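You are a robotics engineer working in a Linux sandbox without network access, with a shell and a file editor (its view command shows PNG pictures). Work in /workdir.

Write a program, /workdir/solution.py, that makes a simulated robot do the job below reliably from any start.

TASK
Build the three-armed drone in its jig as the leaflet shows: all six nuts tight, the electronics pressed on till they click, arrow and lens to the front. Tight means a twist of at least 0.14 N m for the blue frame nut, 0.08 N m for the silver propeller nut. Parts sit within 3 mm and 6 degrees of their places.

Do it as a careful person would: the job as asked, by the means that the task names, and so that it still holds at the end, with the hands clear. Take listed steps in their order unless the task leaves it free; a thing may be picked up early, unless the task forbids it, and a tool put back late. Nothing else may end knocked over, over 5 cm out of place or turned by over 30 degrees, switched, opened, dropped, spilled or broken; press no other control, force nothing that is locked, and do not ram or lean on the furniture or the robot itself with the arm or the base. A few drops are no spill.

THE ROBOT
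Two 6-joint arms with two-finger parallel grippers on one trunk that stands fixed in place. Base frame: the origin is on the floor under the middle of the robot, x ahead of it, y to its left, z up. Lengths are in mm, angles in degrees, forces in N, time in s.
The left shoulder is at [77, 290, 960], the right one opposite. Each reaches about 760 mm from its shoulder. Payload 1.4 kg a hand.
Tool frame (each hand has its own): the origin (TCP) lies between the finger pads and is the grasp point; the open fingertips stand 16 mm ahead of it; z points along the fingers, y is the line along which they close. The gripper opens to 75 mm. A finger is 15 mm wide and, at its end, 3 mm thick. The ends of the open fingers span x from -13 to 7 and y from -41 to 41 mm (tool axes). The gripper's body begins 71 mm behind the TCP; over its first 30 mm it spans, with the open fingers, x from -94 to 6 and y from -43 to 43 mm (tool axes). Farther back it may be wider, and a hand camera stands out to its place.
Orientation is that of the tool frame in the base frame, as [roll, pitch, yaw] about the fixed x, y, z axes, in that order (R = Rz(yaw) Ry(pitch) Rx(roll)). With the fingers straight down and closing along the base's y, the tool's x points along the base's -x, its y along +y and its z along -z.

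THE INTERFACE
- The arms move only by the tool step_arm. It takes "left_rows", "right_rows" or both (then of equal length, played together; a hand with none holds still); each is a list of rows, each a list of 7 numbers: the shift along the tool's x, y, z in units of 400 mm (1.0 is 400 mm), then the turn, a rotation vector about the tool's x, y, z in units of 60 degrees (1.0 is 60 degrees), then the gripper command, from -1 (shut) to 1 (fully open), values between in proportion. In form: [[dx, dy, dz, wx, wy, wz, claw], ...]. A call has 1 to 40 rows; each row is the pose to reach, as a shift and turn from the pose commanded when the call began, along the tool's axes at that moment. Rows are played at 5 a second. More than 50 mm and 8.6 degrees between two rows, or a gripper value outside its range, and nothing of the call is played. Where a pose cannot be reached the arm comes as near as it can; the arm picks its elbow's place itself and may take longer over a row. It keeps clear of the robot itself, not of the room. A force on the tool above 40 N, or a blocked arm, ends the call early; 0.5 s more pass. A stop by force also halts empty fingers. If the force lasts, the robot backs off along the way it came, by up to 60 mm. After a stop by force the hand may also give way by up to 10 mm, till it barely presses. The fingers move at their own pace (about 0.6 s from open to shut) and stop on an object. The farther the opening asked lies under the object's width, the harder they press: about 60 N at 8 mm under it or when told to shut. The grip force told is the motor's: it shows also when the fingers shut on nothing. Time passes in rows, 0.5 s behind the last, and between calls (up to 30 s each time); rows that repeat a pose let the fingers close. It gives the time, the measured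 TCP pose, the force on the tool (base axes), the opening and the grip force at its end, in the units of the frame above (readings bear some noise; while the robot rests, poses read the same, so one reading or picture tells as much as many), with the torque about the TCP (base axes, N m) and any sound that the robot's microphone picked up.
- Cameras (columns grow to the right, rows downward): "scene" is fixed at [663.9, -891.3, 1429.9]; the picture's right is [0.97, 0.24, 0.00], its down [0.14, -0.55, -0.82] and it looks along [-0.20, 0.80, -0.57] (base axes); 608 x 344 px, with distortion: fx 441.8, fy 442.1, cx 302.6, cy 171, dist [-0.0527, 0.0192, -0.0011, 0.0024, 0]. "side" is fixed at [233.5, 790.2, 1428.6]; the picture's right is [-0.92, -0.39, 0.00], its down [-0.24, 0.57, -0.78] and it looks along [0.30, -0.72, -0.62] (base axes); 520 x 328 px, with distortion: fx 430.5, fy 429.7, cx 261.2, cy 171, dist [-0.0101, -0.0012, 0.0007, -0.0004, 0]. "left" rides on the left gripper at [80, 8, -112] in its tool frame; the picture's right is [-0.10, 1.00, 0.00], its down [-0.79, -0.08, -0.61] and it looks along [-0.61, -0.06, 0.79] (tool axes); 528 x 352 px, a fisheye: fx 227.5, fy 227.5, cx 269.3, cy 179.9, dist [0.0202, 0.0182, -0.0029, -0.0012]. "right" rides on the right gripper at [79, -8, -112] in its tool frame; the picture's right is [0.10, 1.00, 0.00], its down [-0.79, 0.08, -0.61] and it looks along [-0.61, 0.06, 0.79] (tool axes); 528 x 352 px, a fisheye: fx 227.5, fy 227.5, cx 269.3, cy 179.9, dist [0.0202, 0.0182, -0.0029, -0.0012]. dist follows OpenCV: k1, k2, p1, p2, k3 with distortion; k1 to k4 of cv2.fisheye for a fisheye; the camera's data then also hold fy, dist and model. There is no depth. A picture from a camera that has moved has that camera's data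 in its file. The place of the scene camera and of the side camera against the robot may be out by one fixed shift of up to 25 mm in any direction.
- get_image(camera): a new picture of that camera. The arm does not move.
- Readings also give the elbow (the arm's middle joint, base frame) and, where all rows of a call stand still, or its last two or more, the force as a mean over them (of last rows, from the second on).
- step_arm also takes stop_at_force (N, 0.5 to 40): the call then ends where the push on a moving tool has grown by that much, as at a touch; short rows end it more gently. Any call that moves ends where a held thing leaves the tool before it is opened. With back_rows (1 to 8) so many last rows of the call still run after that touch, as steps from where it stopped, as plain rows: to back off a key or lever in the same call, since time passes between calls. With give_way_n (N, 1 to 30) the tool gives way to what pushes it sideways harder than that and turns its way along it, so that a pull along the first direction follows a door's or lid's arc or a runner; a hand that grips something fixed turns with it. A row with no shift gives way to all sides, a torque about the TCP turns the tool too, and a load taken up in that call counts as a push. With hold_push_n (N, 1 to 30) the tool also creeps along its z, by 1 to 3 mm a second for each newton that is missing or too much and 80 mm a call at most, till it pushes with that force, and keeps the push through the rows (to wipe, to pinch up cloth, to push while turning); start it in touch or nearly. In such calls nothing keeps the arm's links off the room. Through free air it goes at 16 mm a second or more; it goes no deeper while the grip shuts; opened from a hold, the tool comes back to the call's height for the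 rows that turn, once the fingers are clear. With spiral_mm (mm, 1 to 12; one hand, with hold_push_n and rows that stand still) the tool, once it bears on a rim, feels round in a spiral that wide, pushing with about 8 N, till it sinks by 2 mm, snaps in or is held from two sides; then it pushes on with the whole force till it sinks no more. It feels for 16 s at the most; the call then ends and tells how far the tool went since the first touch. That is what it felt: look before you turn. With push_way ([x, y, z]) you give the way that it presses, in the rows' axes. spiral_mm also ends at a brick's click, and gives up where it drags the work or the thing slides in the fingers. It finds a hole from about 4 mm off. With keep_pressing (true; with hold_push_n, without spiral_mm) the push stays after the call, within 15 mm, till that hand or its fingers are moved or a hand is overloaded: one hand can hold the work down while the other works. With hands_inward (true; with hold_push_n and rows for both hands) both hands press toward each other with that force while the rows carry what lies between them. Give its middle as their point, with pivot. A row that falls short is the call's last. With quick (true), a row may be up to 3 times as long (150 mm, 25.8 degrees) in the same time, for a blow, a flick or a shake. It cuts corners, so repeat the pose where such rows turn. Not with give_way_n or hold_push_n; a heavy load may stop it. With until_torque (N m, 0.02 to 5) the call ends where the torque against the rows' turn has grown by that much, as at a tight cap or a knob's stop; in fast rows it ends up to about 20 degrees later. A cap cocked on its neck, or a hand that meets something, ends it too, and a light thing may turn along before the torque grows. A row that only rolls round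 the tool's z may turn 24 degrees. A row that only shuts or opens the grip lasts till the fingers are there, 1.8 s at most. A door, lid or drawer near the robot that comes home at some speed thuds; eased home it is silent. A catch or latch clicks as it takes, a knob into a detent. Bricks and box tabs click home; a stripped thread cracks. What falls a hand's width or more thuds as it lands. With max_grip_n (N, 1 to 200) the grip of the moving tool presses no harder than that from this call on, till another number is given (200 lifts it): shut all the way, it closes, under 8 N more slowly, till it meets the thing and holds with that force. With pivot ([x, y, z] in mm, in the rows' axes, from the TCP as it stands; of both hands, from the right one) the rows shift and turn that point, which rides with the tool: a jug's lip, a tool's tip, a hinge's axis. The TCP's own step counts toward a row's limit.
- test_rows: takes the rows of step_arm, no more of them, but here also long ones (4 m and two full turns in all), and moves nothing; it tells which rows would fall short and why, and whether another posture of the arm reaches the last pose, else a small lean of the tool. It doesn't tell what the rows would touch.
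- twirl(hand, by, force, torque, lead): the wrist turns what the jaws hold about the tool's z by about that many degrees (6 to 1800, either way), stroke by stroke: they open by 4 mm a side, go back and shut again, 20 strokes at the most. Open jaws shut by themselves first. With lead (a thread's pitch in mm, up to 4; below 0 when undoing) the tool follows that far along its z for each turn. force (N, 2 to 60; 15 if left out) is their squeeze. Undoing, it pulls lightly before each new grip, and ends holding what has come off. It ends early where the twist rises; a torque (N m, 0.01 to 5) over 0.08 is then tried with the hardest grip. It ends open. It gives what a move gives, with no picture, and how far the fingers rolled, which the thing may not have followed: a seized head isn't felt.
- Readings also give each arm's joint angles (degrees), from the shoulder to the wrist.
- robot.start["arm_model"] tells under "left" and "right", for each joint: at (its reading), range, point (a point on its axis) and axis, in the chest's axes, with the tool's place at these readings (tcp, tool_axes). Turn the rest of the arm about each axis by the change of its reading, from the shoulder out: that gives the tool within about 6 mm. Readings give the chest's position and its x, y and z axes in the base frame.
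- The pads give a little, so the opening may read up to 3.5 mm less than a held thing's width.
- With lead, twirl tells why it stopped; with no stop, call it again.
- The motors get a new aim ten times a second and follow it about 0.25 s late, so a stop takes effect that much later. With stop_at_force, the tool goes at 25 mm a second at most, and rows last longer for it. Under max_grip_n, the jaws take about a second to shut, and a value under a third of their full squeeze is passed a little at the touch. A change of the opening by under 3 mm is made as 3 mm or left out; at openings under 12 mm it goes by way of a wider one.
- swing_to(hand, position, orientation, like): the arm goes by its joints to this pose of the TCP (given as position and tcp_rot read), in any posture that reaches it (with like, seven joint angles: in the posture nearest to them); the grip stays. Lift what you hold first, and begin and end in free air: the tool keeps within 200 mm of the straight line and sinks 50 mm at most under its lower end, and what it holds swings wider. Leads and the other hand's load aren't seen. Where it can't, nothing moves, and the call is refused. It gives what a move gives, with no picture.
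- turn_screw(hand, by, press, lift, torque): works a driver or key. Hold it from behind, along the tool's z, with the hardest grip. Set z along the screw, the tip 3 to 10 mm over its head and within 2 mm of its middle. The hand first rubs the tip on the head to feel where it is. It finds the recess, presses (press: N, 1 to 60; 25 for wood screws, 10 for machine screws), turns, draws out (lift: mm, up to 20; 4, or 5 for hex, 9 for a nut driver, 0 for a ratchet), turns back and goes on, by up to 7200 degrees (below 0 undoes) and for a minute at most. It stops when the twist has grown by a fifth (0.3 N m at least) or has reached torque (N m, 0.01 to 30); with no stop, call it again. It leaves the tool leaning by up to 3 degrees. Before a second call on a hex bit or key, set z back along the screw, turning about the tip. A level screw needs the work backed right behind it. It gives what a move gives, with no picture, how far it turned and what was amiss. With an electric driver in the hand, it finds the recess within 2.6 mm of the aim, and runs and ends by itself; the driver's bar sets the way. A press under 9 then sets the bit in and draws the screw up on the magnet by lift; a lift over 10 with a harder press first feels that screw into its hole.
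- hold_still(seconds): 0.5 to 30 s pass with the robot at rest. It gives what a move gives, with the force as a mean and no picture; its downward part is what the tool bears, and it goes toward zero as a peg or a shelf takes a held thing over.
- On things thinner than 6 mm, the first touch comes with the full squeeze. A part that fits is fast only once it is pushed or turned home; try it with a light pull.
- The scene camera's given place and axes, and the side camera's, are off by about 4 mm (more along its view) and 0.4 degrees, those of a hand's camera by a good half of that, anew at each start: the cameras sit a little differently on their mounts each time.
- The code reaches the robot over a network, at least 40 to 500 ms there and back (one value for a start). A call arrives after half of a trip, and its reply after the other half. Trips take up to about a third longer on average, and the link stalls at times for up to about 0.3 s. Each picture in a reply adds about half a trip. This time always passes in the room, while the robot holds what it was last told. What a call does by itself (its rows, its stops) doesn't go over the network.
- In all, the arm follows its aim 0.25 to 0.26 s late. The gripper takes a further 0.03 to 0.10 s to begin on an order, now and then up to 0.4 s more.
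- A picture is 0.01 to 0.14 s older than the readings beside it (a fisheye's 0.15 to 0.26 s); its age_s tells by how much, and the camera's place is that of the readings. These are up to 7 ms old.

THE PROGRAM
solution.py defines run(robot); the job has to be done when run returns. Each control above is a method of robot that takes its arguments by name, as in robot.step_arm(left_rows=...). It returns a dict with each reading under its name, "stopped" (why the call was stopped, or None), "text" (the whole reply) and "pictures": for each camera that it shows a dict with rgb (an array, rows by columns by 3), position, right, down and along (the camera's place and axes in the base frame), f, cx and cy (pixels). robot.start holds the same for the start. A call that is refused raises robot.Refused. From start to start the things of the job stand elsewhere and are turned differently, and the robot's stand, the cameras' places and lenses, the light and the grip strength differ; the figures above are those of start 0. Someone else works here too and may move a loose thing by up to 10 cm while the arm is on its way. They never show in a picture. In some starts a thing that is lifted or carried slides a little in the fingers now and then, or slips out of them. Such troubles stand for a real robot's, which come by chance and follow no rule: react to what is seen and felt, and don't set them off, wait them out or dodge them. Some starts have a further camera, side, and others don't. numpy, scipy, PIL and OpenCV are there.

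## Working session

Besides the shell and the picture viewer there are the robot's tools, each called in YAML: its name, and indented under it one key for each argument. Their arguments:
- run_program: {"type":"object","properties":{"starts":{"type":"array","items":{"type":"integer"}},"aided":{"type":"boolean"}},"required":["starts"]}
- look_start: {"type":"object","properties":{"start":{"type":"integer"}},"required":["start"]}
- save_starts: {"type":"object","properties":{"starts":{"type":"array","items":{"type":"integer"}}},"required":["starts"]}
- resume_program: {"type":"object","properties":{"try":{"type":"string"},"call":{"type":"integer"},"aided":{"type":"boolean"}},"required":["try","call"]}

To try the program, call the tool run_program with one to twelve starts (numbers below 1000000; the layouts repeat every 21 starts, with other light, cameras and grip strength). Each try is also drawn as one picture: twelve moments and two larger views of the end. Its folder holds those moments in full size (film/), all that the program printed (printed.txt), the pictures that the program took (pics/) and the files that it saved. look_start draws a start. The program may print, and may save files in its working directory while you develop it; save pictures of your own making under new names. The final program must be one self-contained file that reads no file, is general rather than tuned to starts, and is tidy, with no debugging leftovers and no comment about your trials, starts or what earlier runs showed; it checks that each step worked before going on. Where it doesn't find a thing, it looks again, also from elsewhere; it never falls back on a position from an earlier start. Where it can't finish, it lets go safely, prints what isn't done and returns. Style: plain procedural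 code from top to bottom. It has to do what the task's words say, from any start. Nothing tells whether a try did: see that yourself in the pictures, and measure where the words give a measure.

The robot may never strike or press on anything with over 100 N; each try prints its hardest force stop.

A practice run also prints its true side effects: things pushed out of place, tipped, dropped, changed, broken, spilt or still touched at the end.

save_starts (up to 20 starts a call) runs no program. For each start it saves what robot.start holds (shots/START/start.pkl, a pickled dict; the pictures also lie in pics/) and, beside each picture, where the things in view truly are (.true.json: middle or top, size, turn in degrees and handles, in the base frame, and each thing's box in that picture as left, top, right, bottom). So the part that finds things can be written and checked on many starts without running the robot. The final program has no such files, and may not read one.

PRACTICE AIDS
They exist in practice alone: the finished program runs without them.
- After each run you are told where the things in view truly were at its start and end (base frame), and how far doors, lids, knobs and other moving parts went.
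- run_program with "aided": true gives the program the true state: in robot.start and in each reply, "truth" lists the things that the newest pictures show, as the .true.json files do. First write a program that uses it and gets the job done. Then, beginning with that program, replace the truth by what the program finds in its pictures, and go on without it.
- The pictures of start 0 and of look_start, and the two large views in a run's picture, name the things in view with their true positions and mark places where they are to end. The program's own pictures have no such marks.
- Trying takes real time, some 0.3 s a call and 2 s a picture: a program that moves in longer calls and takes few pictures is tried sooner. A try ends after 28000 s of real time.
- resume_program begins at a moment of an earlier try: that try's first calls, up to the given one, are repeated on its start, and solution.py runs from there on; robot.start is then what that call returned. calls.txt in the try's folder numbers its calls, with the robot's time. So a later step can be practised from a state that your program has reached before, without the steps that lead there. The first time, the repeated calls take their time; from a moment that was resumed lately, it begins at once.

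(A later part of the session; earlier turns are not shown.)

```bash
cd /workdir; cat src/i_handling.py
```

```text
# ---------------------------------------------------------------- taking and putting parts

LEAD_IN = np.array([0.7, 0.5, -1.0, 0.5, 0.5, 0.7])
# How a part may have turned in the fingers (tool axes), how freely it is fitted from there, and how much better it must fit.
# Only a propeller can turn about other lines than the closing one, and the silver nut shows too faintly to tell.
SLIDES = [((0, 0, 0), (0.5, 1.5, 0.5), 0.06), *[((0, y, 0), (3, 10, 2), 0.15) for y in (0, -10, 10, -20, 20)]]
OWN_SLIDES = {"propeller": SLIDES + [((x, 0, z), (10, 10, 20), 0.25) for z in (0, -12, 12, -24, 24, -36, 36) for x in (0, -12, 12)],
              "propeller nut": []}
# Places to try round a peg, along and across the hand's heading; the cameras tell the first less well.
SEARCH = [(0, 0), (1.3, 0), (-1.3, 0), (0, 0), (2.2, 0.8), (-2.2, -0.8), (0, 1.2), (0, -1.2)]


def refit_held(job, views, part):
    """Corrects a held part's pose in the fingers, also where it has slid. Only a second view tells its distance well."""
    form, tool, axes = SHAPES[part["kind"]], views[0]["tool"], views[0]["at"][:3, :3]
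    others, prior, pinch = bodies(job, near=tool[:3, 3]), tool @ part["grip"], carry(tool, [1, 0, 11])
    at, share = fit(views[:1], form, prior, [0.5, 0.5, 0.1, 1, 0.3, 0.3], others, (3, 2, 1.5), pinch, prior, axes)
    for turn, turns, gain in OWN_SLIDES.get(part["kind"], SLIDES):
        if share < 0.9 * part["share"]:
            start = slide(views[0], form, about(pinch, turn=tool[:3, :3] @ turn) @ prior, 11, others)
            slid, more = fit(views[:1], form, start, [1.2, 0.7, 1.2, *turns], others, (5, 4, 3, 2, 1.5), pinch, prior, tool[:3, :3])
            if more > share + gain:
                at, share = slid, more
                say("    slid", gap(inverse(tool) @ at, inverse(tool) @ prior), share)  #DBG
    part["share"] = min(max(share, 0.55), 0.95 * part["share"] + 0.05 * share)
    if len(views) > 1:
        ray, best, views[1]["near"] = unit(pinch - views[0]["at"][:3, 3]), (0, at), views[1]["near"][:1] + views[0]["near"]
        for shift in (0, -2, 2, -4, 4):
            trial, _ = fit(views, form, pose(shift * ray) @ at, [0.4, 0.4, 2, 0.7, 0.5, 0.5], others, (3, 2, 1.5), pinch, at, axes)
            good, count = (m[0, 0] for m in adjust([(views[1], [])], [(form, trial, [freedom(pinch, np.zeros(6))])], others, (1.5,)))
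            score = good * count / (count + 15) - 0.01 * abs(shift)
            best = (score, trial) if score > best[0] else best
        say("    depth", best[0], count, (best[1] - at)[:3, 3] @ ray)  #DBG
        at = best[1] if best[0] > 0.15 else at
    part["grip"] = inverse(tool) @ at
    say("    held", gap(part["grip"], inverse(tool) @ prior), share)  #DBG


def tip_height(tool):
    return carry(tool, [[7, 0, 15], [-5, 0, 15]])[:, 2].min()


def descend(job, hand, at, height=16.0, lead=0.0, **options):
    """Comes down slowly onto a pose; with a lead, each joint turns the same way at the end, whatever its friction."""
    way = line(above(hand, at, height), at, 2.5)
    for k, share in enumerate(lead * np.clip(1 - np.arange(len(way)) / 5, 0, 1)):
        way[k] = tool_for(hand, joints_for(hand, way[k])[0] + share * LEAD_IN)
    return move(job, hand, line(wish(job, hand), way[0], 12) + way + [at], **options)


def reach_round(job, hand, part, grasp):
    """Brings the open fingers round a part, touching the ground once for its height. Gives the last view."""
    trim, drop, foot = np.array([0, 0, -2.5]), None, carry(part["at"], SHAPES[part["kind"]]["a"])[:, 2].min()
    flat = grasp["blade"] or foot < MAT_TOP + 2.5 and lean(part["at"]) < 2.5
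    ground = foot if flat and not grasp["blade"] else ground_under(job, carry(tool_on(part["at"], grasp), [7, 0, 15]))
    hover, slant = 14, 1 - tool_on(part["at"], grasp)[2, 2] ** 2
    for attempt in range(7):
        goal = tool_on(part["at"], grasp)
        clear = 0 if grasp["blade"] else tip_height(goal) - ground
        touch = not hover and flat and clear < (12 if drop is None else 2)
        descend(job, hand, pose(np.r_[trim[:2], -clear - 10] if touch else trim) @ above(hand, goal, hover), 26 if touch else 16)
        view = snap(job, hand)
        drop = ground - tip_height(view["tool"]) if touch else drop
        if abs(drop or 0) > 7:
            raise Setback(f"the fingers stop on something beside the {part['kind']}")
        place_view(job, view, raised(view["tool"], drop or 0))
        if in_view(job, part, view):
            part["share"] = refit(job, part, [view], [2, 2, 0.1 + slant, 0.5, 0.5, 2] if flat else [3, 3, 2, 1, 1, 2], 6)
        miss = gap(above(hand, tool_on(part["at"], grasp), hover), view["tool"])[:3]
        say("  miss", miss, part["share"], drop, clear)  #DBG
        if part["share"] < 0.3:
            job["in_vain"].append(part)
            raise Setback(f"the {part['kind']} is not where it was")
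        off = np.abs([miss @ np.cross(view["tool"][:3, 1], UP), miss @ view["tool"][:3, 1], miss[2] * (clear >= 2)])
        if not hover and (off < np.array([1.5 + 2.5 * slant * (not grasp["blade"]), 1.8, 1.0]) + 0.25 * attempt).all():
            return view
        trim = trim + (np.r_[0.6 * miss[:2], -drop] if touch else 0.6 * miss)
        hover *= off[1] > 4
    raise Setback(f"the fingers do not get round the {part['kind']}")


def take(job, hand, part, grasp, alike):
    """Picks a part up with a grasp, and from then on counts it as held with an alike one. A grasp that fails loses merit."""
    arm, before, form = job[hand], part["at"], SHAPES[part["kind"]]
    park(job, other(hand))
    travel(job, hand, above(hand, tool_on(before, grasp), 45), min(grasp["width"] + 14, 75))
    view = observe(job, hand)
    share = part["share"] = refit(job, part, [view], [6, 6, 1.5, 1, 1, 5], 14)
    say("take", part["kind"], hand, grasp["name"], share, gap(part["at"], before), part["at"][:3, 3])  #DBG
    truth(job, part["at"][:3, 3])  #DBG
    if share < 0.45 or np.linalg.norm(gap(part["at"], before)[:2]) > 12:
        job["in_vain"].append(part)
        raise Setback(f"the {part['kind']} is not where it was")
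    if strike_gone(job, view):
        raise Setback(f"something near the {part['kind']} has been moved")
    stake = 3 * np.array([g["way"][0] == grasp["way"][0] and abs(g["way"][1] - grasp["way"][1]) <= 10 for g in form["grasps"]])
    form["merit"] -= stake
    seen = inverse(reach_round(job, hand, part, grasp)["tool"]) @ tool_on(part["at"], grasp)
    for force in (6, 200) if grasp["rough"] else (200,):
        move(job, hand, [0, 0], max_grip_n=force)
    say("  width", arm["width"], gap(seen, np.eye(4)))  #DBG
    if not (0 if grasp["blade"] else 0.3 if grasp["rough"] else 0.9) * grasp["width"] - 3 < arm["width"] < grasp["width"] + 3:
        raise Setback(f"the fingers did not close on the {part['kind']}")
    form["merit"] += stake * (not grasp["blade"])
    grip = pose(seen[:3, 3] * [1, 0, 1], turn_of(seen) * [0, 1, 0]) @ inverse(rolled_back(alike) @ alike["tool"])
    part.update(state="held", grip=grip, width=arm["width"], at=tool_on(part["at"], grasp) @ grip)
    arm["held"] = part
    slide_to(job, hand, above(hand, true_pose(job, hand), 20), 5)
    if not grasp["rough"]:
        refit_held(job, [snap(job, hand)], part)


def let_go(job, hand):
    arm, part = job[hand], job[hand]["held"]
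    part.update(state="loose", at=true_pose(job, hand) @ part["grip"])
    arm["held"] = None
    back_off(job, hand, 9 if arm["width"] > 1.5 else 22)


def back_off(job, hand, wider=9):
    """Stops bearing on anything, opens the fingers a little and raises them."""
    at, opening = true_pose(job, hand), min(job[hand]["width"] + wider, 75)
    move(job, hand, [at, at, opening, opening], max_grip_n=200)
    slide_to(job, hand, above(hand, at, 35), 5)


def put_down(job, hand, stage):
    """Sets the held part down on the mat, and notes that it has to be found anew."""
    part = job[hand]["held"]
    at = stage @ inverse(part["grip"])
    park(job, other(hand))
    travel(job, hand, above(hand, at, 16))
    descend(job, hand, raised(at, -9 if job[hand]["width"] > 1.5 else -4), 20)
    say("  put down", gap(true_pose(job, hand), at), job[hand]["force"])  #DBG
    let_go(job, hand)
    forget(job, part, stage[:3, 3])


def comb(job, hand, part, tools, force):
    """Draws the tips of shut fingers, bearing down with a force, along a way that moves a part."""
    say("COMB", part["kind"], hand, carry(inverse(part["at"]), carry(tools[0], [1, 0, 15])), lean(tools[0] @ pose(turn=[0, 180, 0])))  #DBG
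    park(job, other(hand))
    travel(job, hand, above(hand, tools[0], 45), 0)
    descend(job, hand, above(hand, tools[0], 22), 14)
    view, before = observe(job, hand), part["at"]
    if refit(job, part, [view], [6, 6, 0.3, 0.7, 0.7, 5], 14) > 0.3 and np.linalg.norm(gap(part["at"], before)[:2]) < 12:
        tools = pose((gap(part["at"], before) + gap(true_pose(job, hand), view["tool"]))[:3] * [1, 1, 0]) @ tools
        descend(job, hand, raised(tools[0], -5), 26)
        say("  comb down", gap(true_pose(job, hand), tools[0]), gap(part["at"], before))  #DBG
        snap(job, hand)  #DBG
        move(job, hand, [pushed(hand, tool, carry(tool, [1, 0, 15]), -force * UP) for tool in (tools[0], tools[0], *tools)])
        say("  combed", gap(true_pose(job, hand), tools[-1]), job[hand]["force"])  #DBG
        snap(job, hand)  #DBG
    back_off(job, hand, 0)
    forget(job, part, part["at"][:3, 3])


def look_both(job, hand, both=True):
    """Pictures of a hand's camera and, if asked, of the other one, fitted to the jig, the drone and what the hand holds."""
    views, part = [snap(job, name) for name in (hand, other(hand))[:1 + both]], job[hand]["held"]
    if sight(job, views)[0] < 0.45 and sight(job, views, True).max() < 0.3:
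        raise Setback("the drone does not look as it should")
    if part:
        refit_held(job, views, part)
    say("    drone", gap(inverse(job["jig"]) @ job["parts"][0]["at"], np.eye(4)))  #DBG
    return views


def misfit(job, hand, seat, slant=np.eye(4), anew=True):
    """Shift and turn that would bring the held part onto its seat, as the cameras show both, and the part's place."""
    part = job[hand]["held"]
    at = (look_both(job, hand, "twist" not in seat)[0] if anew else observe(job, hand))["tool"] @ part["grip"]
    miss = offset(part["kind"], at, slant @ raised(goal_of(seat), seat["rest"]))
    say("  misfit", job["robot"].n, miss, "F", job[hand]["force"], "lag", gap(job[hand]["read"], job[hand]["aim"])[:3], "at", carry(inverse(job["jig"]), at[:3, 3]))  #DBG
    return miss, at[:3, 3]


def line_up(job, hand, seat, slant=np.eye(4)):
    """Holds the part right over its seat, with the other hand watching unless it is a nut. Gives the wish that would seat it."""
    height, part = seat["entry"] + 4.5, job[hand]["held"]
    at = raised(slant @ goal_of(seat) @ inverse(part["grip"]), seat["rest"] + height - 2.5)
    travel(job, hand, above(hand, at, 22))
    watch = None if "twist" in seat else best_watch(job, hand, part, raised(at, -2), height)
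    if watch is not None:
        travel(job, other(hand), watch, 75)
        say("  watch", watch[:3, 3], gap(true_pose(job, other(hand)), watch))  #DBG
    for gain in (1.0, 0.7, 0.5):
        descend(job, hand, at, 20, 1)
        miss, place = misfit(job, hand, seat, slant)
        miss[2] += height
        at = about(place, gain * miss[:3], gain * miss[3:]) @ wish(job, hand)
        if np.linalg.norm(miss[:2]) < 1.5 and np.abs(miss[2:]).max() < 1.5:
            break
    return raised(at, -height)


def onto_peg(job, hand, seat):
    """Lowers the held part onto its peg, hop by hop where it stays on the tip. Gives the last misfit."""
    home, entry, entered = line_up(job, hand, seat), seat["entry"], False
    across = unit(home[:3, 1] * [1, 1, 0])
    for along, aside in SEARCH:
        if not entered:
            descend(job, hand, raised(home, entry - 4.5), 25, 1)
            miss, place = misfit(job, hand, seat)
        if entered or miss[2] > 2.2 - entry:
            if entered:
                slide_to(job, hand, raised(home, 12), 2.5)
            slide_to(job, hand, raised(home, -3.5), 2.5, 1)
            miss, place = misfit(job, hand, seat)
            entered = miss[2] > 12 - entry
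        if is_down(seat, miss):
            break
        shift = miss[:3] * [1, 1, 0] + (along * np.cross(across, UP) + aside * across) * (not entered)
        home = about(place, 0.7 * shift, 0.7 * miss[3:] * UP) @ home
    return miss


def onto_thread(job, hand, seat):
    """Rests a nut on its screw beside the hole, to learn how high it is held, and feels for the hole. Tells whether it sank."""
    home, part, entry = line_up(job, hand, seat), job[hand]["held"], seat["entry"]
    across = unit(home[:3, 1] * [1, 1, 0])
    beside = np.array([pose(side * across) @ raised(home, entry - 5) for side in (4.5, -4.5)])
    descend(job, hand, beside[room(beside, obstacles(job), part["width"], part["width"])[0].argmax()], 20, 1)
    error = np.clip(misfit(job, hand, seat, anew=False)[0][2] + entry, -4, 4)
    say("  TIP", error)  #DBG
    truth(job, goal_of(seat)[:3, 3], "nut")  #DBG
    home, part["grip"] = raised(home, -error), pose(error * UP @ home[:3, :3]) @ part["grip"]
    for span in (7, 8, 8):
        descend(job, hand, raised(home, -2.5), 20, 1)
        miss, place = misfit(job, hand, seat, anew=False)
        if miss[2] < -entry / 2:
            at = pose(miss[:3] * [1, 1, 0]) @ pushed(hand, true_pose(job, hand), place, -3 * UP)
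            move(job, hand, [pose(span * np.sin(a) * np.cross(across, UP) + 0.6 * span * np.sin(8 * a) * across) @ at
                             for a in np.linspace(0, 2 * np.pi, 33)])
            slide_to(job, hand, raised(true_pose(job, hand), -5), 2.5, 1)
            say("  WIGGLE")  #DBG
            miss = misfit(job, hand, seat, anew=False)[0]
        truth(job, goal_of(seat)[:3, 3], "nut")  #DBG
        if miss[2] > -entry / 2 and np.linalg.norm(miss[:2]) < 6.5:
            return True
    return False


def into_pocket(job, hand, seat, choice):
    """Dips a corner of the held part into its pocket, pushes it into the pocket's corner and levels it. Gives the misfit."""
    part, goal, (a, b), ways = job[hand]["held"], raised(goal_of(seat), seat["rest"]), POCKETS[seat["kind"]][2:], []
    points = obstacles(job)
    for x, y in itertools.product((1, -1), repeat=2):
        corner, way, turn = carry(goal, [x * a, y * b, 0]), goal[:3, :3] @ [x, y, 0], goal[:3, :3] @ np.degrees([-y / b, x / a, 0])
        tool = raised(about(corner, -1.7 * way, turn) @ goal @ inverse(part["grip"]), seat["entry"] - 2)
        free = min(*room(tool[None], points, part["width"], part["width"])[0], 5) + reach_rating(hand, tool, 25, 3)
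        ways.append((free, corner, way, turn))
    _, corner, way, turn = sorted(ways, key=lambda entry: -entry[0])[choice % 3]
    say("  corner", [round(w[0], 1) for w in ways], way)  #DBG
    descend(job, hand, raised(line_up(job, hand, seat, about(corner, -1.7 * way, turn)), seat["entry"] - 5), 25, 1)
    at, shares = true_pose(job, hand), [*np.linspace(0, 1, 8), 1]
    move(job, hand, [pushed(hand, at, corner, 2.2 * share * way - 1.2 * UP) for share in shares])
    at = true_pose(job, hand)
    move(job, hand, [pushed(hand, about(corner, turn=-share * turn) @ at, corner, (2 - 1.5 * share) * way - (1 + 3 * share) * UP)
                     for share in shares])
    return misfit(job, hand, seat)[0]


def is_down(seat, miss):
    return miss[2] > -seat.get("fall", min(3.5, 0.5 * seat["entry"])) and np.linalg.norm(miss[:2]) < 3


def insert(job, hand, seat):
    """Brings the held part down on its seat, and presses it home if it has to click."""
    clicks = job["clicks"]
    for attempt in range(5 if seat["kind"] in POCKETS else 2):
        if "twist" in seat:
            if onto_thread(job, hand, seat):
                return
            continue
        miss = into_pocket(job, hand, seat, attempt) if seat["kind"] in POCKETS else onto_peg(job, hand, seat)
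        if seat["clicks"] and job["clicks"] == clicks and (is_down(seat, miss) or np.linalg.norm(miss[:2]) < 1.2):
            press(job, hand, seat, 23)
            miss = miss if job["clicks"] > clicks else misfit(job, hand, seat)[0]
        if job["clicks"] > clicks or is_down(seat, miss):
            return
    raise Setback(f"the {seat['kind']} does not go onto its seat")


# ---------------------------------------------------------------- pressing parts home

def on_nose(seat):
    return seat["place"][0] < -55


def best_hold(job, hand, beside):
    """The pose in which a hand best holds a motor, clear of the other hand at a pose, and that motor's place; or None."""
    points, motors = obstacles(job), [carry(seat["part"]["at"], [82, 0, 18]) for seat in job["seats"] if seat["kind"] == "arm"]
    tools = np.array([pinch_at(motor, bearing(hand, motor) + yaw, pitch)
                      for motor in motors for yaw in range(-105, 106, 15) for pitch in (*range(-10, 51, 10), 54, 58)])
    free = np.minimum(apart(hand, tools, beside[None]), apart(hand, raised(tools, 40), beside[None]))
    rating = reach_rating(hand, tools, 15, 8) + np.where(free > 20, np.minimum(free, 50) / 5, -np.inf) + 5 * -tools[:, 2, 2]
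    for k in np.argsort(-rating)[:np.isfinite(rating).sum()]:
        if room(np.array([above(hand, tools[k], height) for height in (0, 15, 30)]), points, 27, 40)[0].min() > 1.5:
            say("  hold", hand, k * len(motors) // len(tools), free[k], rating[k])  #DBG
            return tools[k], motors[k * len(motors) // len(tools)]
    return None


def hold_down(job, hand):
    """Takes hold of a motor and bears on it, so that a push on the nose does not tip the drone. Tells whether it does."""
    tool, motor = best_hold(job, hand, true_pose(job, other(hand))) or (None, None)
    if tool is None or not route(job, hand, above(hand, tool, 40), 40):
        return False
    travel(job, hand, above(hand, tool, 40), 40)
    descend(job, hand, raised(tool, -2), 30)
    move(job, hand, [0, 0], max_grip_n=200)
    if not 18 < job[hand]["width"] < 28:
        back_off(job, hand, 25)
        return False
    at = true_pose(job, hand)
    move(job, hand, [pushed(hand, at, motor, -force * UP) for force in (*range(2, 13, 2), 12)])
    state(job, hand, "  holding")  #DBG
    return True


def press(job, hand, seat, most):
    """Pushes straight down on a seat, harder and harder up to a force, until there is a click. Tells whether it could."""
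    if on_nose(seat) and not hold_down(job, other(hand)):
        return False
    point, at, force, played, clicks = goal_of(seat)[:3, 3], true_pose(job, hand), 2, True, job["clicks"]
    while played and force < most and job["clicks"] == clicks:
        played = move(job, hand, [pushed(hand, at, point, -(force + more) * UP) for more in (1, 2, 3, 3)])
        force += 3
        say("  press", force, gap(true_pose(job, hand), at), job[hand]["force"])  #DBG
    move(job, hand, [pushed(hand, at, point, -less * UP) for less in (*range(force * played, 2, -3), 2, 2)])
    say("  unloaded", gap(true_pose(job, hand), at), job[hand]["force"])  #DBG
    if on_nose(seat):
        back_off(job, other(hand))
    return True


def press_on_top(job, seat):
    """Presses a part that rests on its seat with the tips of shut fingers; on the nose, so that the other hand can hold."""
    part, ways = seat["part"], []
    top, points = carry(part["at"], [0, 0, SHAPES[part["kind"]]["a"][:, 2].max()]), obstacles(job, part)
    for hand in HANDS:
        tools = np.array([tool_at(top, bearing(hand, top) + yaw, pitch) @ pose([-1 - 6 * np.tanh(pitch / 8), 0, -15])
                          for yaw in (0, -30, 30, -60, 60) for pitch in range(0, 51, 10)])
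        rating = reach_rating(hand, tools, 30, 8) + np.minimum(room(tools, points, 0, 0)[0], 5) + 10 * -tools[:, 2, 2]
        ways += [(rating[k], hand, tools[k]) for k in np.argsort(-rating)[:min(np.isfinite(rating).sum(), 8)]]
    ways.sort(key=lambda entry: -entry[0])
    hand, tool = next(((hand, tool) for _, hand, tool in ways if not on_nose(seat) or best_hold(job, other(hand), tool)), (None, None))
    if hand is None:
        raise Setback(f"no way to press the {part['kind']}")
    say("TOP PRESS", hand)  #DBG
    park(job, other(hand))
    travel(job, hand, above(hand, tool, 30), 0)
    descend(job, hand, raised(tool, 8), 20, 1)
    miss = gap(tool, observe(job, hand)["tool"])[:3] * [1, 1, 0]
    descend(job, hand, pose(miss - 5 * UP) @ tool, 28, 1)
    if not press(job, hand, seat, 30):
        raise Setback("the drone could not be held down")
    slide_to(job, hand, above(hand, true_pose(job, hand), 35), 5)


# ---------------------------------------------------------------- tightening nuts

def best_stroke(job, part, place):
    """The hand and the tool poses, 5 degrees apart, of the longest clockwise stroke round a nut, well clear of farther things."""
    level = [dict(p, at=goal_of(p["seat"])) if p["kind"] == "plate" and "seat" in p else p for p in job["parts"] if p is not part]
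    points, best = obstacles(dict(job, parts=level)), (-np.inf, None, None)
    points = points[np.linalg.norm(points - place, axis=1) < 220]
    farther = points[np.linalg.norm(points - place, axis=1) > 40]
    for hand, pitch in itertools.product(HANDS, range(0, 56, 5)):
        tools = np.array([pinch_at(place + part["seat"]["pinch"] * UP, bearing(hand, place) + yaw, pitch) for yaw in range(150, -151, -5)])
        tools, clear = tools @ pose([1.5, 0, 0]), np.zeros(len(tools))
        usable = np.minimum(ease(hand, tools), ease(hand, raised(tools, 12)) + 4) > 10
        usable[usable] = np.min(room(tools[usable], points, 15, 27), 0) > 1.5
        clear[usable] = room(tools[usable], farther, 15, 27)[0]
        for least in (1.5, 3.5, 5.5):
            for first, last in np.flatnonzero(np.diff(np.r_[0, clear > least, 0])).reshape(-1, 2):
                count = min(last - first, 39)
                first, worth = np.clip(11, first, last - count), count - pitch / 5 + 4 * least
                if count > 5 and worth > best[0]:
                    best = (worth, hand, tools[first:first + count])
    return best[1:]


def paced(hand, tools):
    """Poses along a way (its first left out) between which no joint turns faster than the hand can follow."""
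    q = joints_for(hand, tools)[0]
    effort = np.r_[0, np.cumsum((np.abs(np.diff(q, axis=0)) / [5, 5, 6, 7, 8, 20]).max(1))]
    return [tool_for(hand, [np.interp(share, effort, joint) for joint in q.T]) for share in np.linspace(0, effort[-1], int(effort[-1]) + 2)[1:]]


def round_nut(job, seat, part):
    """Brings open fingers round a nut. Gives the hand, its stroke, and a shift that makes up for the arm's lag."""
    place = goal_of(seat)[:3, 3]
    hand, stroke = best_stroke(job, part, place)
    if hand is None:
        raise Setback(f"no room to turn the {part['kind']}")
    say("stroke", hand, len(stroke) * 5, lean(stroke[0] @ pose(turn=[0, 180, 0])))  #DBG
    park(job, other(hand))
    travel(job, hand, above(hand, stroke[0], 30), 27)
    descend(job, hand, raised(stroke[0], -1), 25)
    view = observe(job, hand)
    trim = np.r_[gap(stroke[0], true_pose(job, hand))[:2], max(2 - lean(stroke[0] @ pose(turn=[0, 180, 0])) / 6, -2)]
    say("  at nut", gap(view["tool"], stroke[0]), trim)  #DBG
    stroke = pose(goal_of(seat)[:3, 3] - place - gap(view["tool"], true_pose(job, hand))[:3]) @ stroke
    descend(job, hand, pose(trim) @ stroke[0], 10)
    return hand, stroke, trim


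def tighten(job, seat, part):
    """Runs a nut down in a light grip, and slowly in a firm one at the end, until it twice stands against the twist asked for."""
    hand, stroke, trim = round_nut(job, seat, part)
    arm, k, twist, firm, slow = job[hand], min(len(stroke) - 1, 10), np.inf, 0, 4 * (seat["turned"] > 0)
    move(job, hand, paced(hand, pose(trim) @ stroke[:k + 1]), quick=True)
    twists = []  #DBG
    for _ in range(130):
        if k >= len(stroke) - 2 or twist >= seat["twist"]:
            move(job, hand, [27, *paced(hand, pose(trim) @ stroke[k::-1])], quick=True)
            say("  back", gap(stroke[0], true_pose(job, hand))[:3], trim)  #DBG
            trim, k = np.clip(trim + 0.4 * gap(stroke[0], true_pose(job, hand))[:3], -3, [3, 3, 4]), 0
        way = pose(trim) @ stroke[k:]
        if slow:
            played = move(job, hand, [0, *paced(hand, way[:2]), *paced(hand, way[1:3])], max_grip_n=seat["squeeze"][1])
        else:
            played = move(job, hand, [0] + paced(hand, way), quick=True, max_grip_n=seat["squeeze"][0], until_torque=0.09)
        steps = max(np.argmin([np.linalg.norm(gap(at, wish(job, hand))[3:]) for at in way]), 1)
        seat["turned"], k, twist = seat["turned"] + 5 * steps * (arm["width"] > 10), k + steps, arm["torque"][2]
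        firm = (firm + (twist >= seat["twist"])) * (slow > 0)
        slow = 2 if not played or twist >= seat["twist"] / 2 else max(slow - 1, 0)
        twists.append(twist)  #DBG
        say("  stroke", seat["turned"], k, "w", arm["width"], "T", arm["torque"], "F", arm["force"], gap(true_pose(job, hand), stroke[k]), slow)  #DBG
        if arm["width"] < 10:
            raise Setback(f"the fingers lost the {part['kind']}")
        if firm == 2 or seat["turned"] > 14 * 360:
            break
    if firm < 2:
        raise Setback(f"the {part['kind']} does not get tight")
    say("TIGHT", seat["turned"], "free %.2f" % np.median(twists[:-4] or [0]), np.array(twists[-5:]))  #DBG
    back_off(job, hand)
    return hand
```

```bash
cd /workdir; cat src/k_build.py src/j_survey.py src/e_kinematics.py
```

```text
# ---------------------------------------------------------------- the leaflet's steps
# A seat: the kind of part, which earlier seat's part bears it (0 is the lower plate) and its place and heading there,
# how high over that the part rests until it is pressed or turned home, and how much higher it first meets the seat.
# For a nut also the seat of the part under it, how high it is pinched, the light and the firm squeeze, and the twist to reach.

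TIGHT = [0.3, 0.3, 0.4, 0.3, 0.3, 0.3]


def seat_for(kind, on, place, yaw=0, rest=0.0, entry=0.0, play=TIGHT, clicks=False, **more):
    return dict(kind=kind, on=on, place=place, yaw=yaw, rest=rest, entry=entry, play=play, clicks=clicks, **more)


def leaflet(base):
    seats = [
        *[seat_for("arm", 0, (*stud, 30.7), yaw, entry=24, play=TIGHT[:5] + [2]) for stud, yaw in zip(STUDS, (90, -90, 0))],
        seat_for("plate", 0, (0, 0, 40), entry=14.5, play=[0.4, 0.4, 1.5, 0.5, 10, 0.5]),
        *[seat_for("frame nut", 0, (*stud, 42.5), rest=5.5, entry=6.3, play=[0.3, 0.3, 10, 1, 1, 1], over=4, pinch=9.5, squeeze=(28, 200), twist=0.24) for stud in STUDS],
        *[seat_for(kind, 4, (*POCKETS[kind][:2], 3), rest=1.5, entry=4, clicks=True) for kind in ("battery", "controller", "camera", "receiver")],
        seat_for("antenna", 4, (-78, -21, 6.5), rest=2, entry=7, clicks=True),
        seat_for("GPS", 4, (38, -19, 27.7), rest=1.2, entry=6.7, clicks=True),
        *[seat_for("propeller", on, (82, 0, 26.3), 90, entry=19, play=[0.4, 0.4, 0.5, 1, 1, 360], fall=9) for on in (1, 2, 3)],
        *[seat_for("propeller nut", on, (82, 0, 34.3), rest=5, entry=5, play=[0.3, 0.3, 10, 1, 1, 1], over=13 + on, pinch=6.5, squeeze=(22, 40), twist=0.17) for on in (1, 2, 3)]]
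    for seat in seats:
        seat.update(base=dict(at=goal_of(seats[seat["on"] - 1])) if seat["on"] else base, part=None, done=False, tries=0)
    return [dict(base["seat"], kind=base["kind"], part=base, done=True, clicks=False)] + seats


def last_seat(job, kind):
    return [seat for seat in job["seats"] if seat["kind"] == upright(kind)][-1]


def pick(job, part, way):
    """Picks a part up as a carry says."""
    say("PLAN", part["kind"], way[3], way[0], way[4][2, 3] > 760, way[1]["name"], way[4][:2, 3])  #DBG
    job["target"] = part
    take(job, way[3], part, *way[1:3])


def restage(job, part, way):
    pick(job, part, way)
    job["lost"].append(part["at"][:3, 3])
    put_down(job, *way[3:])
    job["target"] = None


def free_up(job, part):
    """If a part is hard to pick up, moves a neighbour that bars the way, or combs or drags the part. Tells whether it did."""
    kind, at, rating = part["kind"], part["at"], access(job, part)
    if rating > -22:
        return False
    near = [p for p in job["parts"] if p["state"] == "loose" and 0 < np.linalg.norm(gap(p["at"], at)[:3]) < 230]
    alone = best_way(kind, at, [at], obstacles(job, part, *near), False)
    if alone and alone[0] > rating + 8:
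        neighbour = min(near, key=lambda p: room_rating(kind, alone[1], at, carry(p["at"], skin(SHAPES[p["kind"]])), 12))
        way = best_stage(job, neighbour, last_seat(job, neighbour["kind"]))[0]
        if way:
            restage(job, neighbour, way)
            return True
    force, (hand, tools) = 0.7, best_comb(job, part, max(rating + 6, -42)) if kind == "propeller" else (None, None)
    if kind == "propeller" and not hand and rating < -42 and reach_to(at[:3, 3]) > 650 and job["drags"] < 8:
        hand, tools = best_drag(job, part)
        force, job["drags"] = 2.5 if hand else force, job["drags"] + 1
    if not hand and (kind == "propeller" or rating == -np.inf):
        hand, tools = best_comb(job, part, rating + 6)
    if hand:
        comb(job, hand, part, tools, force)
    return hand is not None


def set_up(job, part):
    """Rights a tipped part, or takes a step toward that. Tells whether it did."""
    way = best_way(part["kind"], part["at"], upright_goals(job, part, 3), obstacles(job, part), False, -25)
    if way is None and free_up(job, part):
        return True
    way = way or best_stage(job, part, last_seat(job, part["kind"]))[0]
    if way:
        restage(job, part, way)
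    return way is not None


def bring_nearer(job):
    """Deals with one part that is tipped or would be hard to pick up when its turn has come. Tells whether there was one."""
    if any(set_up(job, part) for part in job["parts"] if part["state"] == "loose" and part["kind"] not in KIT):
        return True
    rated = [(access(by_then(job, last_seat(job, p["kind"])), p), p) for p in job["parts"] if p["state"] == "loose" and p["kind"] in KIT]
    for later, part in sorted(rated, key=lambda entry: entry[0]):
        if later < -22 or later < min(access(job, part) - 4, -8):
            say("HARD", part["kind"], later, access(job, part), part["at"][:2, 3])  #DBG
            if free_up(job, part):
                return True
            way = best_stage(job, part, last_seat(job, part["kind"]))[0]
            if way:
                restage(job, part, way)
                return True
    return False


def make_room(job):
    """Finds all parts, and brings the awkward ones nearer while the drone is not yet in the way."""
    wanted = sum(KIT.values())
    for part in filter(doubtful, job["parts"][1:]):
        forget(job, part, part["at"][:3, 3])
    for _ in range(22):
        try:
            recover(job)
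            look_again(job, lambda: len(job["parts"]) - 1 < wanted)
            wanted = len(job["parts"]) - 1
            if not bring_nearer(job):
                return
        except job["troubles"] as reason:
            print(f"Setback: {reason}.")
            say("SETBACK", reason, job["robot"].n)  #DBG


def fetch(job, seat):
    """Picks up a part for a seat, by way of a handier place if need be. Gives the hand that holds it."""
    kind = seat["kind"]
    for staged in range(8):
        look_again(job, lambda: not loose(job, kind))
        if any(set_up(job, part) for part in loose(job, kind) if part["kind"] != kind):
            continue
        parts = [part for part in loose(job, kind) if part["kind"] == kind]
        if not parts:
            raise Setback(f"no upright {kind} is to be seen")
        astray = [part for part in parts if np.linalg.norm(gap(part["at"], goal_of(seat))[:3]) < 25]
        ways = [(best_way(kind, part["at"], goals_of(seat), obstacles(job, part)), part) for part in astray or parts]
        way, part = max(ways, key=lambda entry: entry[0][0] if entry[0] else -np.inf)
        rating, exact = way[0] if way else -np.inf, True
        for _, candidate in ways if rating < -7 and (staged == 0 or not way) else ():
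            first, onward = best_stage(job, candidate, seat)
            if first and min(onward, first[0] + 8) - 4 > rating:
                way, part, rating, exact = first, candidate, min(onward, first[0] + 8) - 4, False
        if rating < -14 and staged < 3 and free_up(job, part):
            continue
        if not way:
            raise Setback(f"no way to reach the {kind}")
        if exact:
            pick(job, part, way)
            if kind == "propeller":
                seat["yaw"] = heading(inverse(seat["base"]["at"]) @ way[4] @ way[2]["tool"] @ part["grip"])
            return way[3]
        restage(job, part, way)
    raise Setback(f"the {kind} cannot be brought within easy reach")


def is_seated(job, hand, seat, part, rest):
    """Looks, if need be from several places, whether a part sits on its seat, and notes where it is. None if it is not seen."""
    goal, best, views = raised(goal_of(seat), rest), (0, None), look_both(job, hand)
    starts = {"plate": [about([-7, 0, 0], turn=[0, tip, 0]) for tip in (0, -4.5, -9)],
              "propeller": [pose(turn=yaw * UP) for yaw in range(0, 180, 9)]}.get(part["kind"], [np.eye(4)])
    slack = [1.5, 1.5, 2, 1.5, 2.5, 8 if part["kind"] == "propeller" else 2]
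    for twist in (None, 50, -50, 0):
        if twist is not None:
            views = views[-1:] + [look_at(job, hand, goal[:3, 3], 200, twist)]
            sight(job, views[-1:])
        best = max([best] + [fit_part(job, part, goal @ start, views, slack) for start in starts], key=lambda entry: entry[0])
        miss = offset(part["kind"], goal if best[1] is None else best[1], goal)
        say("CHECK", part["kind"], best[0], miss)  #DBG
        truth(job, goal[:3, 3], {"frame nut": "blue", "propeller nut": "silver", "propeller": "orange"}.get(part["kind"], part["kind"]))  #DBG
        seated = np.linalg.norm(miss[:3]) < 3 and np.abs(miss[3:]).max() < 4 + max(seat["play"][3:5])
        if best[0] > 0.4 and seated:
            break
    part["at"] = best[1] if best[0] > 0.4 else goal
    return seated if best[0] > 0.4 else None


def stays_on(job, hand, seat, part, rest):
    """Looks whether a part is on its seat. If not, it has to be fetched again from where it is seen, or be looked for."""
    seated = is_seated(job, hand, seat, part, rest)
    if not seated:
        part["state"] = "loose"
        seat.update(part=None, done=False)
    if seated is None:
        forget(job, part, part["at"][:3, 3])
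    return seated


def press_home(job):
    """Presses the electronics again, the last one first, until as many clicks hold as there are of them."""
    seats = [seat for seat in job["seats"] if seat["clicks"] and seat["part"]]
    for seat in seats[-1:] + seats[::-1]:
        if job["clicks"] < len(seats):
            if not stays_on(job, nearer_hand(goal_of(seat)[:3, 3]), seat, seat["part"], seat["rest"] / 2):
                raise Setback(f"the {seat['kind']} has come off")
            press_on_top(job, seat)
    job["unheard"] += max(len(seats) - job["clicks"], 0)
    job["clicks"] = len(seats)


def put_on(job, seat):
    """Fetches a part, puts it on a seat and looks whether it stays there."""
    hand = fetch(job, seat)
    part, clicks = job[hand]["held"], job["clicks"]
    dump(job, "held%d" % index_of(job, seat))  #DBG
    insert(job, hand, seat)
    let_go(job, hand)
    job["target"] = None
    if "twist" in seat:
        part["at"] = raised(goal_of(seat), seat["rest"])
    elif job["clicks"] > clicks:
        is_seated(job, hand, seat, part, 0)
    elif not stays_on(job, hand, seat, part, seat["rest"]):
        raise Setback(f"the {part['kind']} is not on its seat")
    part.update(state="fitted", seat=seat, play=seat["play"])
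    seat.update(part=part, turned=0)


def screw_on(job, seat):
    """Puts a nut on its screw and tightens it; after a setback, looks first how it and the part under it stand."""
    under, hand = job["seats"][seat["over"]], nearer_hand(goal_of(seat)[:3, 3])
    if seat["part"] and (seat["turned"] < 360 or seat["tries"] > 2):
        stays_on(job, hand, seat, seat["part"], seat["rest"] * (1 if seat["turned"] < 360 else 0.5))
    if seat["tries"] > 1 and under["kind"] == "propeller":
        if seat["part"]:
            is_seated(job, hand, under, under["part"], 0)
        elif not stays_on(job, hand, under, under["part"], 0):
            raise Setback("a propeller has come off")
    if not seat["part"]:
        put_on(job, seat)
    dump(job, "rest%d" % index_of(job, seat))  #DBG
    hand = tighten(job, seat, seat["part"])
    seat["part"]["at"] = goal_of(seat)
    if under["kind"] == "plate":
        under["part"].update(at=goal_of(under), play=TIGHT)
    else:
        is_seated(job, hand, under, under["part"], 0)
    if seat["turned"] < 5 * 360 and is_seated(job, hand, seat, seat["part"], 0) is False:
        raise Setback(f"the {seat['kind']} has not run all the way down")


def fill(job, seat):
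    """Puts a part on a seat, unless one is there already, and makes it fast."""
    seat["base"] = job["seats"][seat["on"]]["part"]
    if "twist" in seat:
        screw_on(job, seat)
    elif not seat["part"]:
        put_on(job, seat)
    press_home(job)
    seat["done"] = True


def recover(job):
    """After a setback: sets down what is held, clears the hands, and has the part in question looked for anew."""
    for hand in HANDS:
        part = job[hand]["held"]
        if part:
            slide_to(job, hand, above(hand, true_pose(job, hand), 35), 5)
            put_down(job, hand, part["at"])
        elif true_pose(job, hand)[2, 3] < MAT_TOP + 100:
            back_off(job, hand, 9 * (job[hand]["opening"] == 0))
    if any(part is job["target"] for part in job["parts"]):
        forget(job, job["target"], job["target"]["at"][:3, 3])
    job["target"] = None


def assemble(job):
    """Goes through the leaflet's steps, trying each several times, as far as it gets."""
    troubled = False
    while True:
        seat = next((seat for seat in job["seats"] if not seat["done"]), None)
        if seat is None or seat["tries"] == 6:
            return
        seat["tries"] += 1
        if seat["tries"] == 1: dump(job, "seat%d" % index_of(job, seat))  #DBG
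        try:
            if troubled:
                recover(job)
            fill(job, seat)
            troubled = False
        except job["troubles"] as reason:
            print(f"Setback: {reason}.")
            say("SETBACK", reason, job["robot"].n)  #DBG
            troubled = True


def run(robot):
    robot = Timed(robot)  #DBG
    job = begin(robot)
    if not find_jig(job):
        print("Not done: the jig was not found.")
        return
    find_parts(job, calibrate(job) + survey(job), *table_area(job))
    job["seats"] = leaflet(job["parts"][0])
    make_room(job)
    assemble(job)
    for _ in range(3):
        try:
            recover(job)
            for hand in HANDS:
                park(job, hand)
            break
        except job["troubles"] as reason:
            print(f"Setback: {reason}.")
    left = [seat["kind"] for seat in job["seats"] if not seat["done"]] + ["a click of the electronics"] * job["unheard"]
    print("Not done: " + ", ".join(left) + "." if left else "The drone is built.")
    robot.report()  #DBG

# ---------------------------------------------------------------- looking round

def begin(robot):
    """The job's record: the hands, the model of their errors, and the parts found so far."""
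    job = dict(robot=robot, troubles=(Setback, robot.Refused), clicks=0, unheard=0, jig=None, parts=[], lost=[], in_vain=[], to_come=[],
               drags=0, target=None, model=np.r_[0, 0, 0, ERRORS, ERRORS], doubt=np.diag(np.r_[30, 30, 8, ERRORS_SPREAD, ERRORS_SPREAD] ** 2), left={}, right={})
    take_readings(job, robot.start)
    for hand in HANDS:
        picture = robot.start["pictures"][hand]
        job[hand].update(aim=job[hand]["read"], opening=75.0, held=None, mount=find_mount(job, hand, picture), lens=make_view(picture))
        level = tool_at(SHOULDER[hand] + [390, 0, -110])
        learn(job, lambda model: (level, true_pose(job, hand, level, model)), np.diag([2, 2, 1, 1e4, 1e4, 1e4]))
    return job


def look_at(job, hand, point, distance=270, twist=0, pitch=-5):
    """Takes a hand to where its camera shows a point clear of the fingers, about as asked, and takes a picture."""
    asked = [(d, slant, t, p) for d in range(distance, 560, 25) for slant in (10, 18, 25) for t in (twist, twist / 2, 0)
             for p in range(-20, 46, 5)]
    asked.sort(key=lambda a: (a[0] - distance) / 4 + abs(a[1] - 14) + abs(a[2] - twist) + abs(a[3] - pitch))
    for d, slant, t, p in asked:
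        at = tool_at(point, bearing(hand, point) + t, p) @ pose(
            [d * np.sin(np.radians(slant)) - 80, 0, 112 - d * np.cos(np.radians(slant))])
        if at[2, 3] > MAT_TOP + 115 and ease(hand, at) > 10:
            break
    park(job, other(hand))
    travel(job, hand, at, 75)
    return snap(job, hand)


def set_jig(job, at):
    seat = dict(base=dict(at=at), place=(0, 0, 0), yaw=0)
    job.update(jig=at, parts=[dict(kind="lower plate", state="fitted", at=at, seat=seat, play=[1.5, 1.5, 0.3, 0.6, 0.6, 1.2])])


def spot_jig(job, point):
    """Looks at a point; tells the jig's likeliest pose in that picture and the share of its edges found there."""
    stand = merged([(SHAPES["jig"], np.eye(4)), (SHAPES["lower plate"], np.eye(4))])
    view, best = look_at(job, nearer_hand(point), [*point, MAT_TOP], 320), (0, None)
    mask_out(view, view["near"])
    for score, at in search([view], stand, np.eye(4), pose([*point, MAT_TOP + 1]), (250, 250), range(0, 360, 8), 2):
        for turn in (0, 180):
            at = at @ pose(turn=[0, 0, turn])
            share = fit([view], stand, slide(view, stand, at, 36, rolls=(-5, -2.5, 0, 2.5, 5)), [12, 12, 12, 5, 5, 5],
                        reaches=(8, 6, 4, 3, 2, 1.5), pivot=view["tool"][:3, 3], prior=at)[1]
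            say("jig?", score, share, at[:3, 3], heading(at))  #DBG
            best = (share, at) if share > best[0] else best
    return best


def find_jig(job):
    """Looks for the jig from several places. Tells whether it was found."""
    for point in ([450, 60], [450, -60], [430, 300], [430, -300], [600, 150], [600, -150], [280, 100], [280, -100]):
        share, at = spot_jig(job, point)
        if share > 0.6 and np.linalg.norm(at[:2, 3] - point) > 100:
            share, at = spot_jig(job, at[:2, 3])
        if share > 0.7:
            job["model"][:3] = at[0, 3], at[1, 3], heading(at)
            set_jig(job, at)
            return True
    return False


def survey(job, spots=((-70, 170), (-330, -165, 0, 165, 330)), **more):
    """Pictures of the whole mat and its surroundings."""
    points = [carry(job["jig"], [x, y, 0]) for k, y in enumerate(spots[1]) for x in spots[0][::(-1) ** k]]
    views = []
    for hand in HANDS:
        for point in points:
            if nearer_hand(point) == hand:
                views.append(look_at(job, hand, point, **more))
                sight(job, views[-1:])
    return views


def calibrate(job):
    """Learns the jig's place and the arms' errors from pictures of the jig, taken in different postures."""
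    views = []
    for hand in HANDS:
        for k, (distance, twist, pitch) in enumerate(((270, 0, 0), (240, 75, -5), (240, -75, -5), (240, 0, 40))):
            views.append(look_at(job, hand, carry(job["jig"], [20, 0, 0]), distance, twist, pitch))
            sight(job, views[-1:], wide=k < 3)
            set_jig(job, jig_pose(job["model"]))
    job["doubt"][:3], job["doubt"][:, :3] = 0, 0
    for view in views:
        if view["seen"] is not None:
            place_view(job, view, job["jig"] @ view["seen"])
    return [view for view in views if view["seen"] is not None]


def table_area(job):
    return job["jig"] @ pose([52, 0, -1]), (240, 430)


def look_for(job, point, **more):
    """Looks for the missing parts round a point, from one place and, while they are missing or doubtful, from others."""
    views, known = [], {id(part): part for part in job["parts"]}
    for twist in (0, 50, -50):
        job["parts"] = [part for part in job["parts"] if id(part) in known or not doubtful(part)]
        if any(missing(job, kind) for kind in KIT):
            views.append(look_at(job, nearer_hand(point), [*point[:2], MAT_TOP], twist=twist, **more))
            sight(job, views[-1:])
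            strike_gone(job, views[-1])
            find_parts(job, views, pose([*point[:2], MAT_TOP]), (160, 160))


def look_again(job, wanted):
    """Looks for lost parts where they were last and then, as long as one is wanted, everywhere."""
    for _ in range(12):
        if job["lost"]:
            look_for(job, job["lost"].pop(), distance=240)
    for spots, twist in ((((-70, 170), (-330, -165, 0, 165, 330)), 30), (((-120, 40, 200), (-370, -220, -70, 70, 220, 370)), -30)):
        if wanted():
            find_parts(job, survey(job, spots, distance=230, twist=twist), *table_area(job))


def loose(job, kind):
    return [part for part in job["parts"] if upright(part["kind"]) == kind and part["state"] == "loose"]

# ---------------------------------------------------------------- the arms' geometry

HANDS = ("left", "right")
SHOULDER = {"left": np.array([60.0, 300, 960]), "right": np.array([60.0, -300, 960])}
UPPER, FORE, BEND, WRIST, HAND, STEP = 264.0, 252.24, 13.76, 74.0, 166.6, 44.0
BOARD = np.array([176.0, 436, 862])  # front, side and top of the board that bears the shoulders
CORNERS = np.array([[7, 0, -35], [45, 0, -125], [20, 0, -10], [40, 0, -40], [60, 0, -70]] + [[x, side * y, z] for side in (1, -1) for x, y, z in (
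    (10, 50, -70), (-100, 50, -50), (-108, 50, -100), (95, 26, -105), (85, 26, -135))])  # of a hand, its camera and its view
LEARNT = {hand: np.zeros(12) for hand in HANDS}  # the arms' errors, as far as they are known


def tool_at(place, yaw=0.0, pitch=0.0):
    """The tool pose with level closing line whose fingers point down, and by pitch toward the heading yaw."""
    return pose(place, [0, 0, yaw]) @ pose(turn=[0, 180 - pitch, 0])


def joints_for(hand, at):
    """Joint angles for tool poses (... x 4 x 4), and how many mm of stretch the arm has left."""
    x, z = at[..., :3, 0], at[..., :3, 2]
    w = at[..., :3, 3] - STEP * x - HAND * z - SHOULDER[hand]
    swing = np.arctan2(w[..., 1], w[..., 0])
    out = np.stack([np.cos(swing), np.sin(swing), 0 * swing], -1)
    across = np.cross(UP, out)
    dip = np.arctan2(np.sum(z * out, -1), z[..., 2]) % (2 * np.pi)
    r, h = np.hypot(w[..., 0], w[..., 1]) - 20 - WRIST * np.sin(dip), w[..., 2] - WRIST * np.cos(dip)
    elbow = np.arccos(np.clip((r * r + h * h - UPPER ** 2 - FORE ** 2) / (2 * UPPER * FORE), -1, 1))
    lift = np.arctan2(r, h) - np.arctan2(FORE * np.sin(elbow), UPPER + FORE * np.cos(elbow))
    x0 = np.cos(dip)[..., None] * out - np.sin(dip)[..., None] * UP
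    roll = np.arctan2(np.sum(x * np.cross(z, x0), -1), np.sum(x * x0, -1))
    q = np.stack([swing, lift, elbow, dip - lift - elbow, np.arcsin(np.clip(np.sum(z * across, -1), -1, 1)), roll], -1)
    return np.degrees(q) + [0, 0, BEND, -BEND, 90, 0], UPPER + FORE - np.hypot(r, h)


def tool_for(hand, q):
    swing, lift, elbow, wrist, sway, roll = np.radians(q)
    out, across = np.array([np.cos(swing), np.sin(swing), 0]), np.array([-np.sin(swing), np.cos(swing), 0])
    upper, fore, last = (np.sin(a) * out + np.cos(a) * UP for a in (lift, lift + elbow - np.radians(BEND), lift + elbow + wrist))
    z, x0 = np.sin(sway) * last - np.cos(sway) * across, np.cross(across, last)
    x = np.cos(roll) * x0 + np.sin(roll) * np.cross(z, x0)
    at = np.eye(4)
    at[:3, :3] = np.c_[x, np.cross(z, x), z]
    at[:3, 3] = SHOULDER[hand] + 20 * out + UPPER * upper + FORE * fore + WRIST * last + HAND * z + STEP * x
    return at


def ease(hand, at):
    """How much room (about mm or degrees) tool poses leave to the arm's limits, truly and as read; below 0 there is none."""
    q, stretch = joints_for(hand, np.array([at, pose(-LEARNT[hand][9:]) @ at]))
    q[1] -= LEARNT[hand][:6]
    board = (np.abs(at[..., None, :3, 3] + CORNERS @ at[..., :3, :3].swapaxes(-1, -2)) - BOARD).max(-1).min(-1)
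    return np.minimum(board, np.min([stretch, 88 - abs(q[..., 3]), 85 - abs(q[..., 4] - 90), 118 - abs(q[..., 5]), 165 - q[..., 2],
                                     100 - abs(q[..., 0]), q[..., 1] + 40], (0, 1)))


def toward_shoulder(hand, at):
    return unit((SHOULDER[hand] - at[:3, 3]) * [1, 1, 0])


def reach_to(points):
    """The level distance of points from the nearer shoulder."""
    return np.min([np.linalg.norm(points[..., :2] - SHOULDER[hand][:2], axis=-1) for hand in HANDS], 0)


def bearing(hand, point):
    return np.degrees(np.arctan2(point[1] - SHOULDER[hand][1], point[0] - SHOULDER[hand][0]))


def nearer_hand(point):
    return HANDS[bool(point[1] < 0)]


def other(hand):
    return HANDS[hand == "left"]
```

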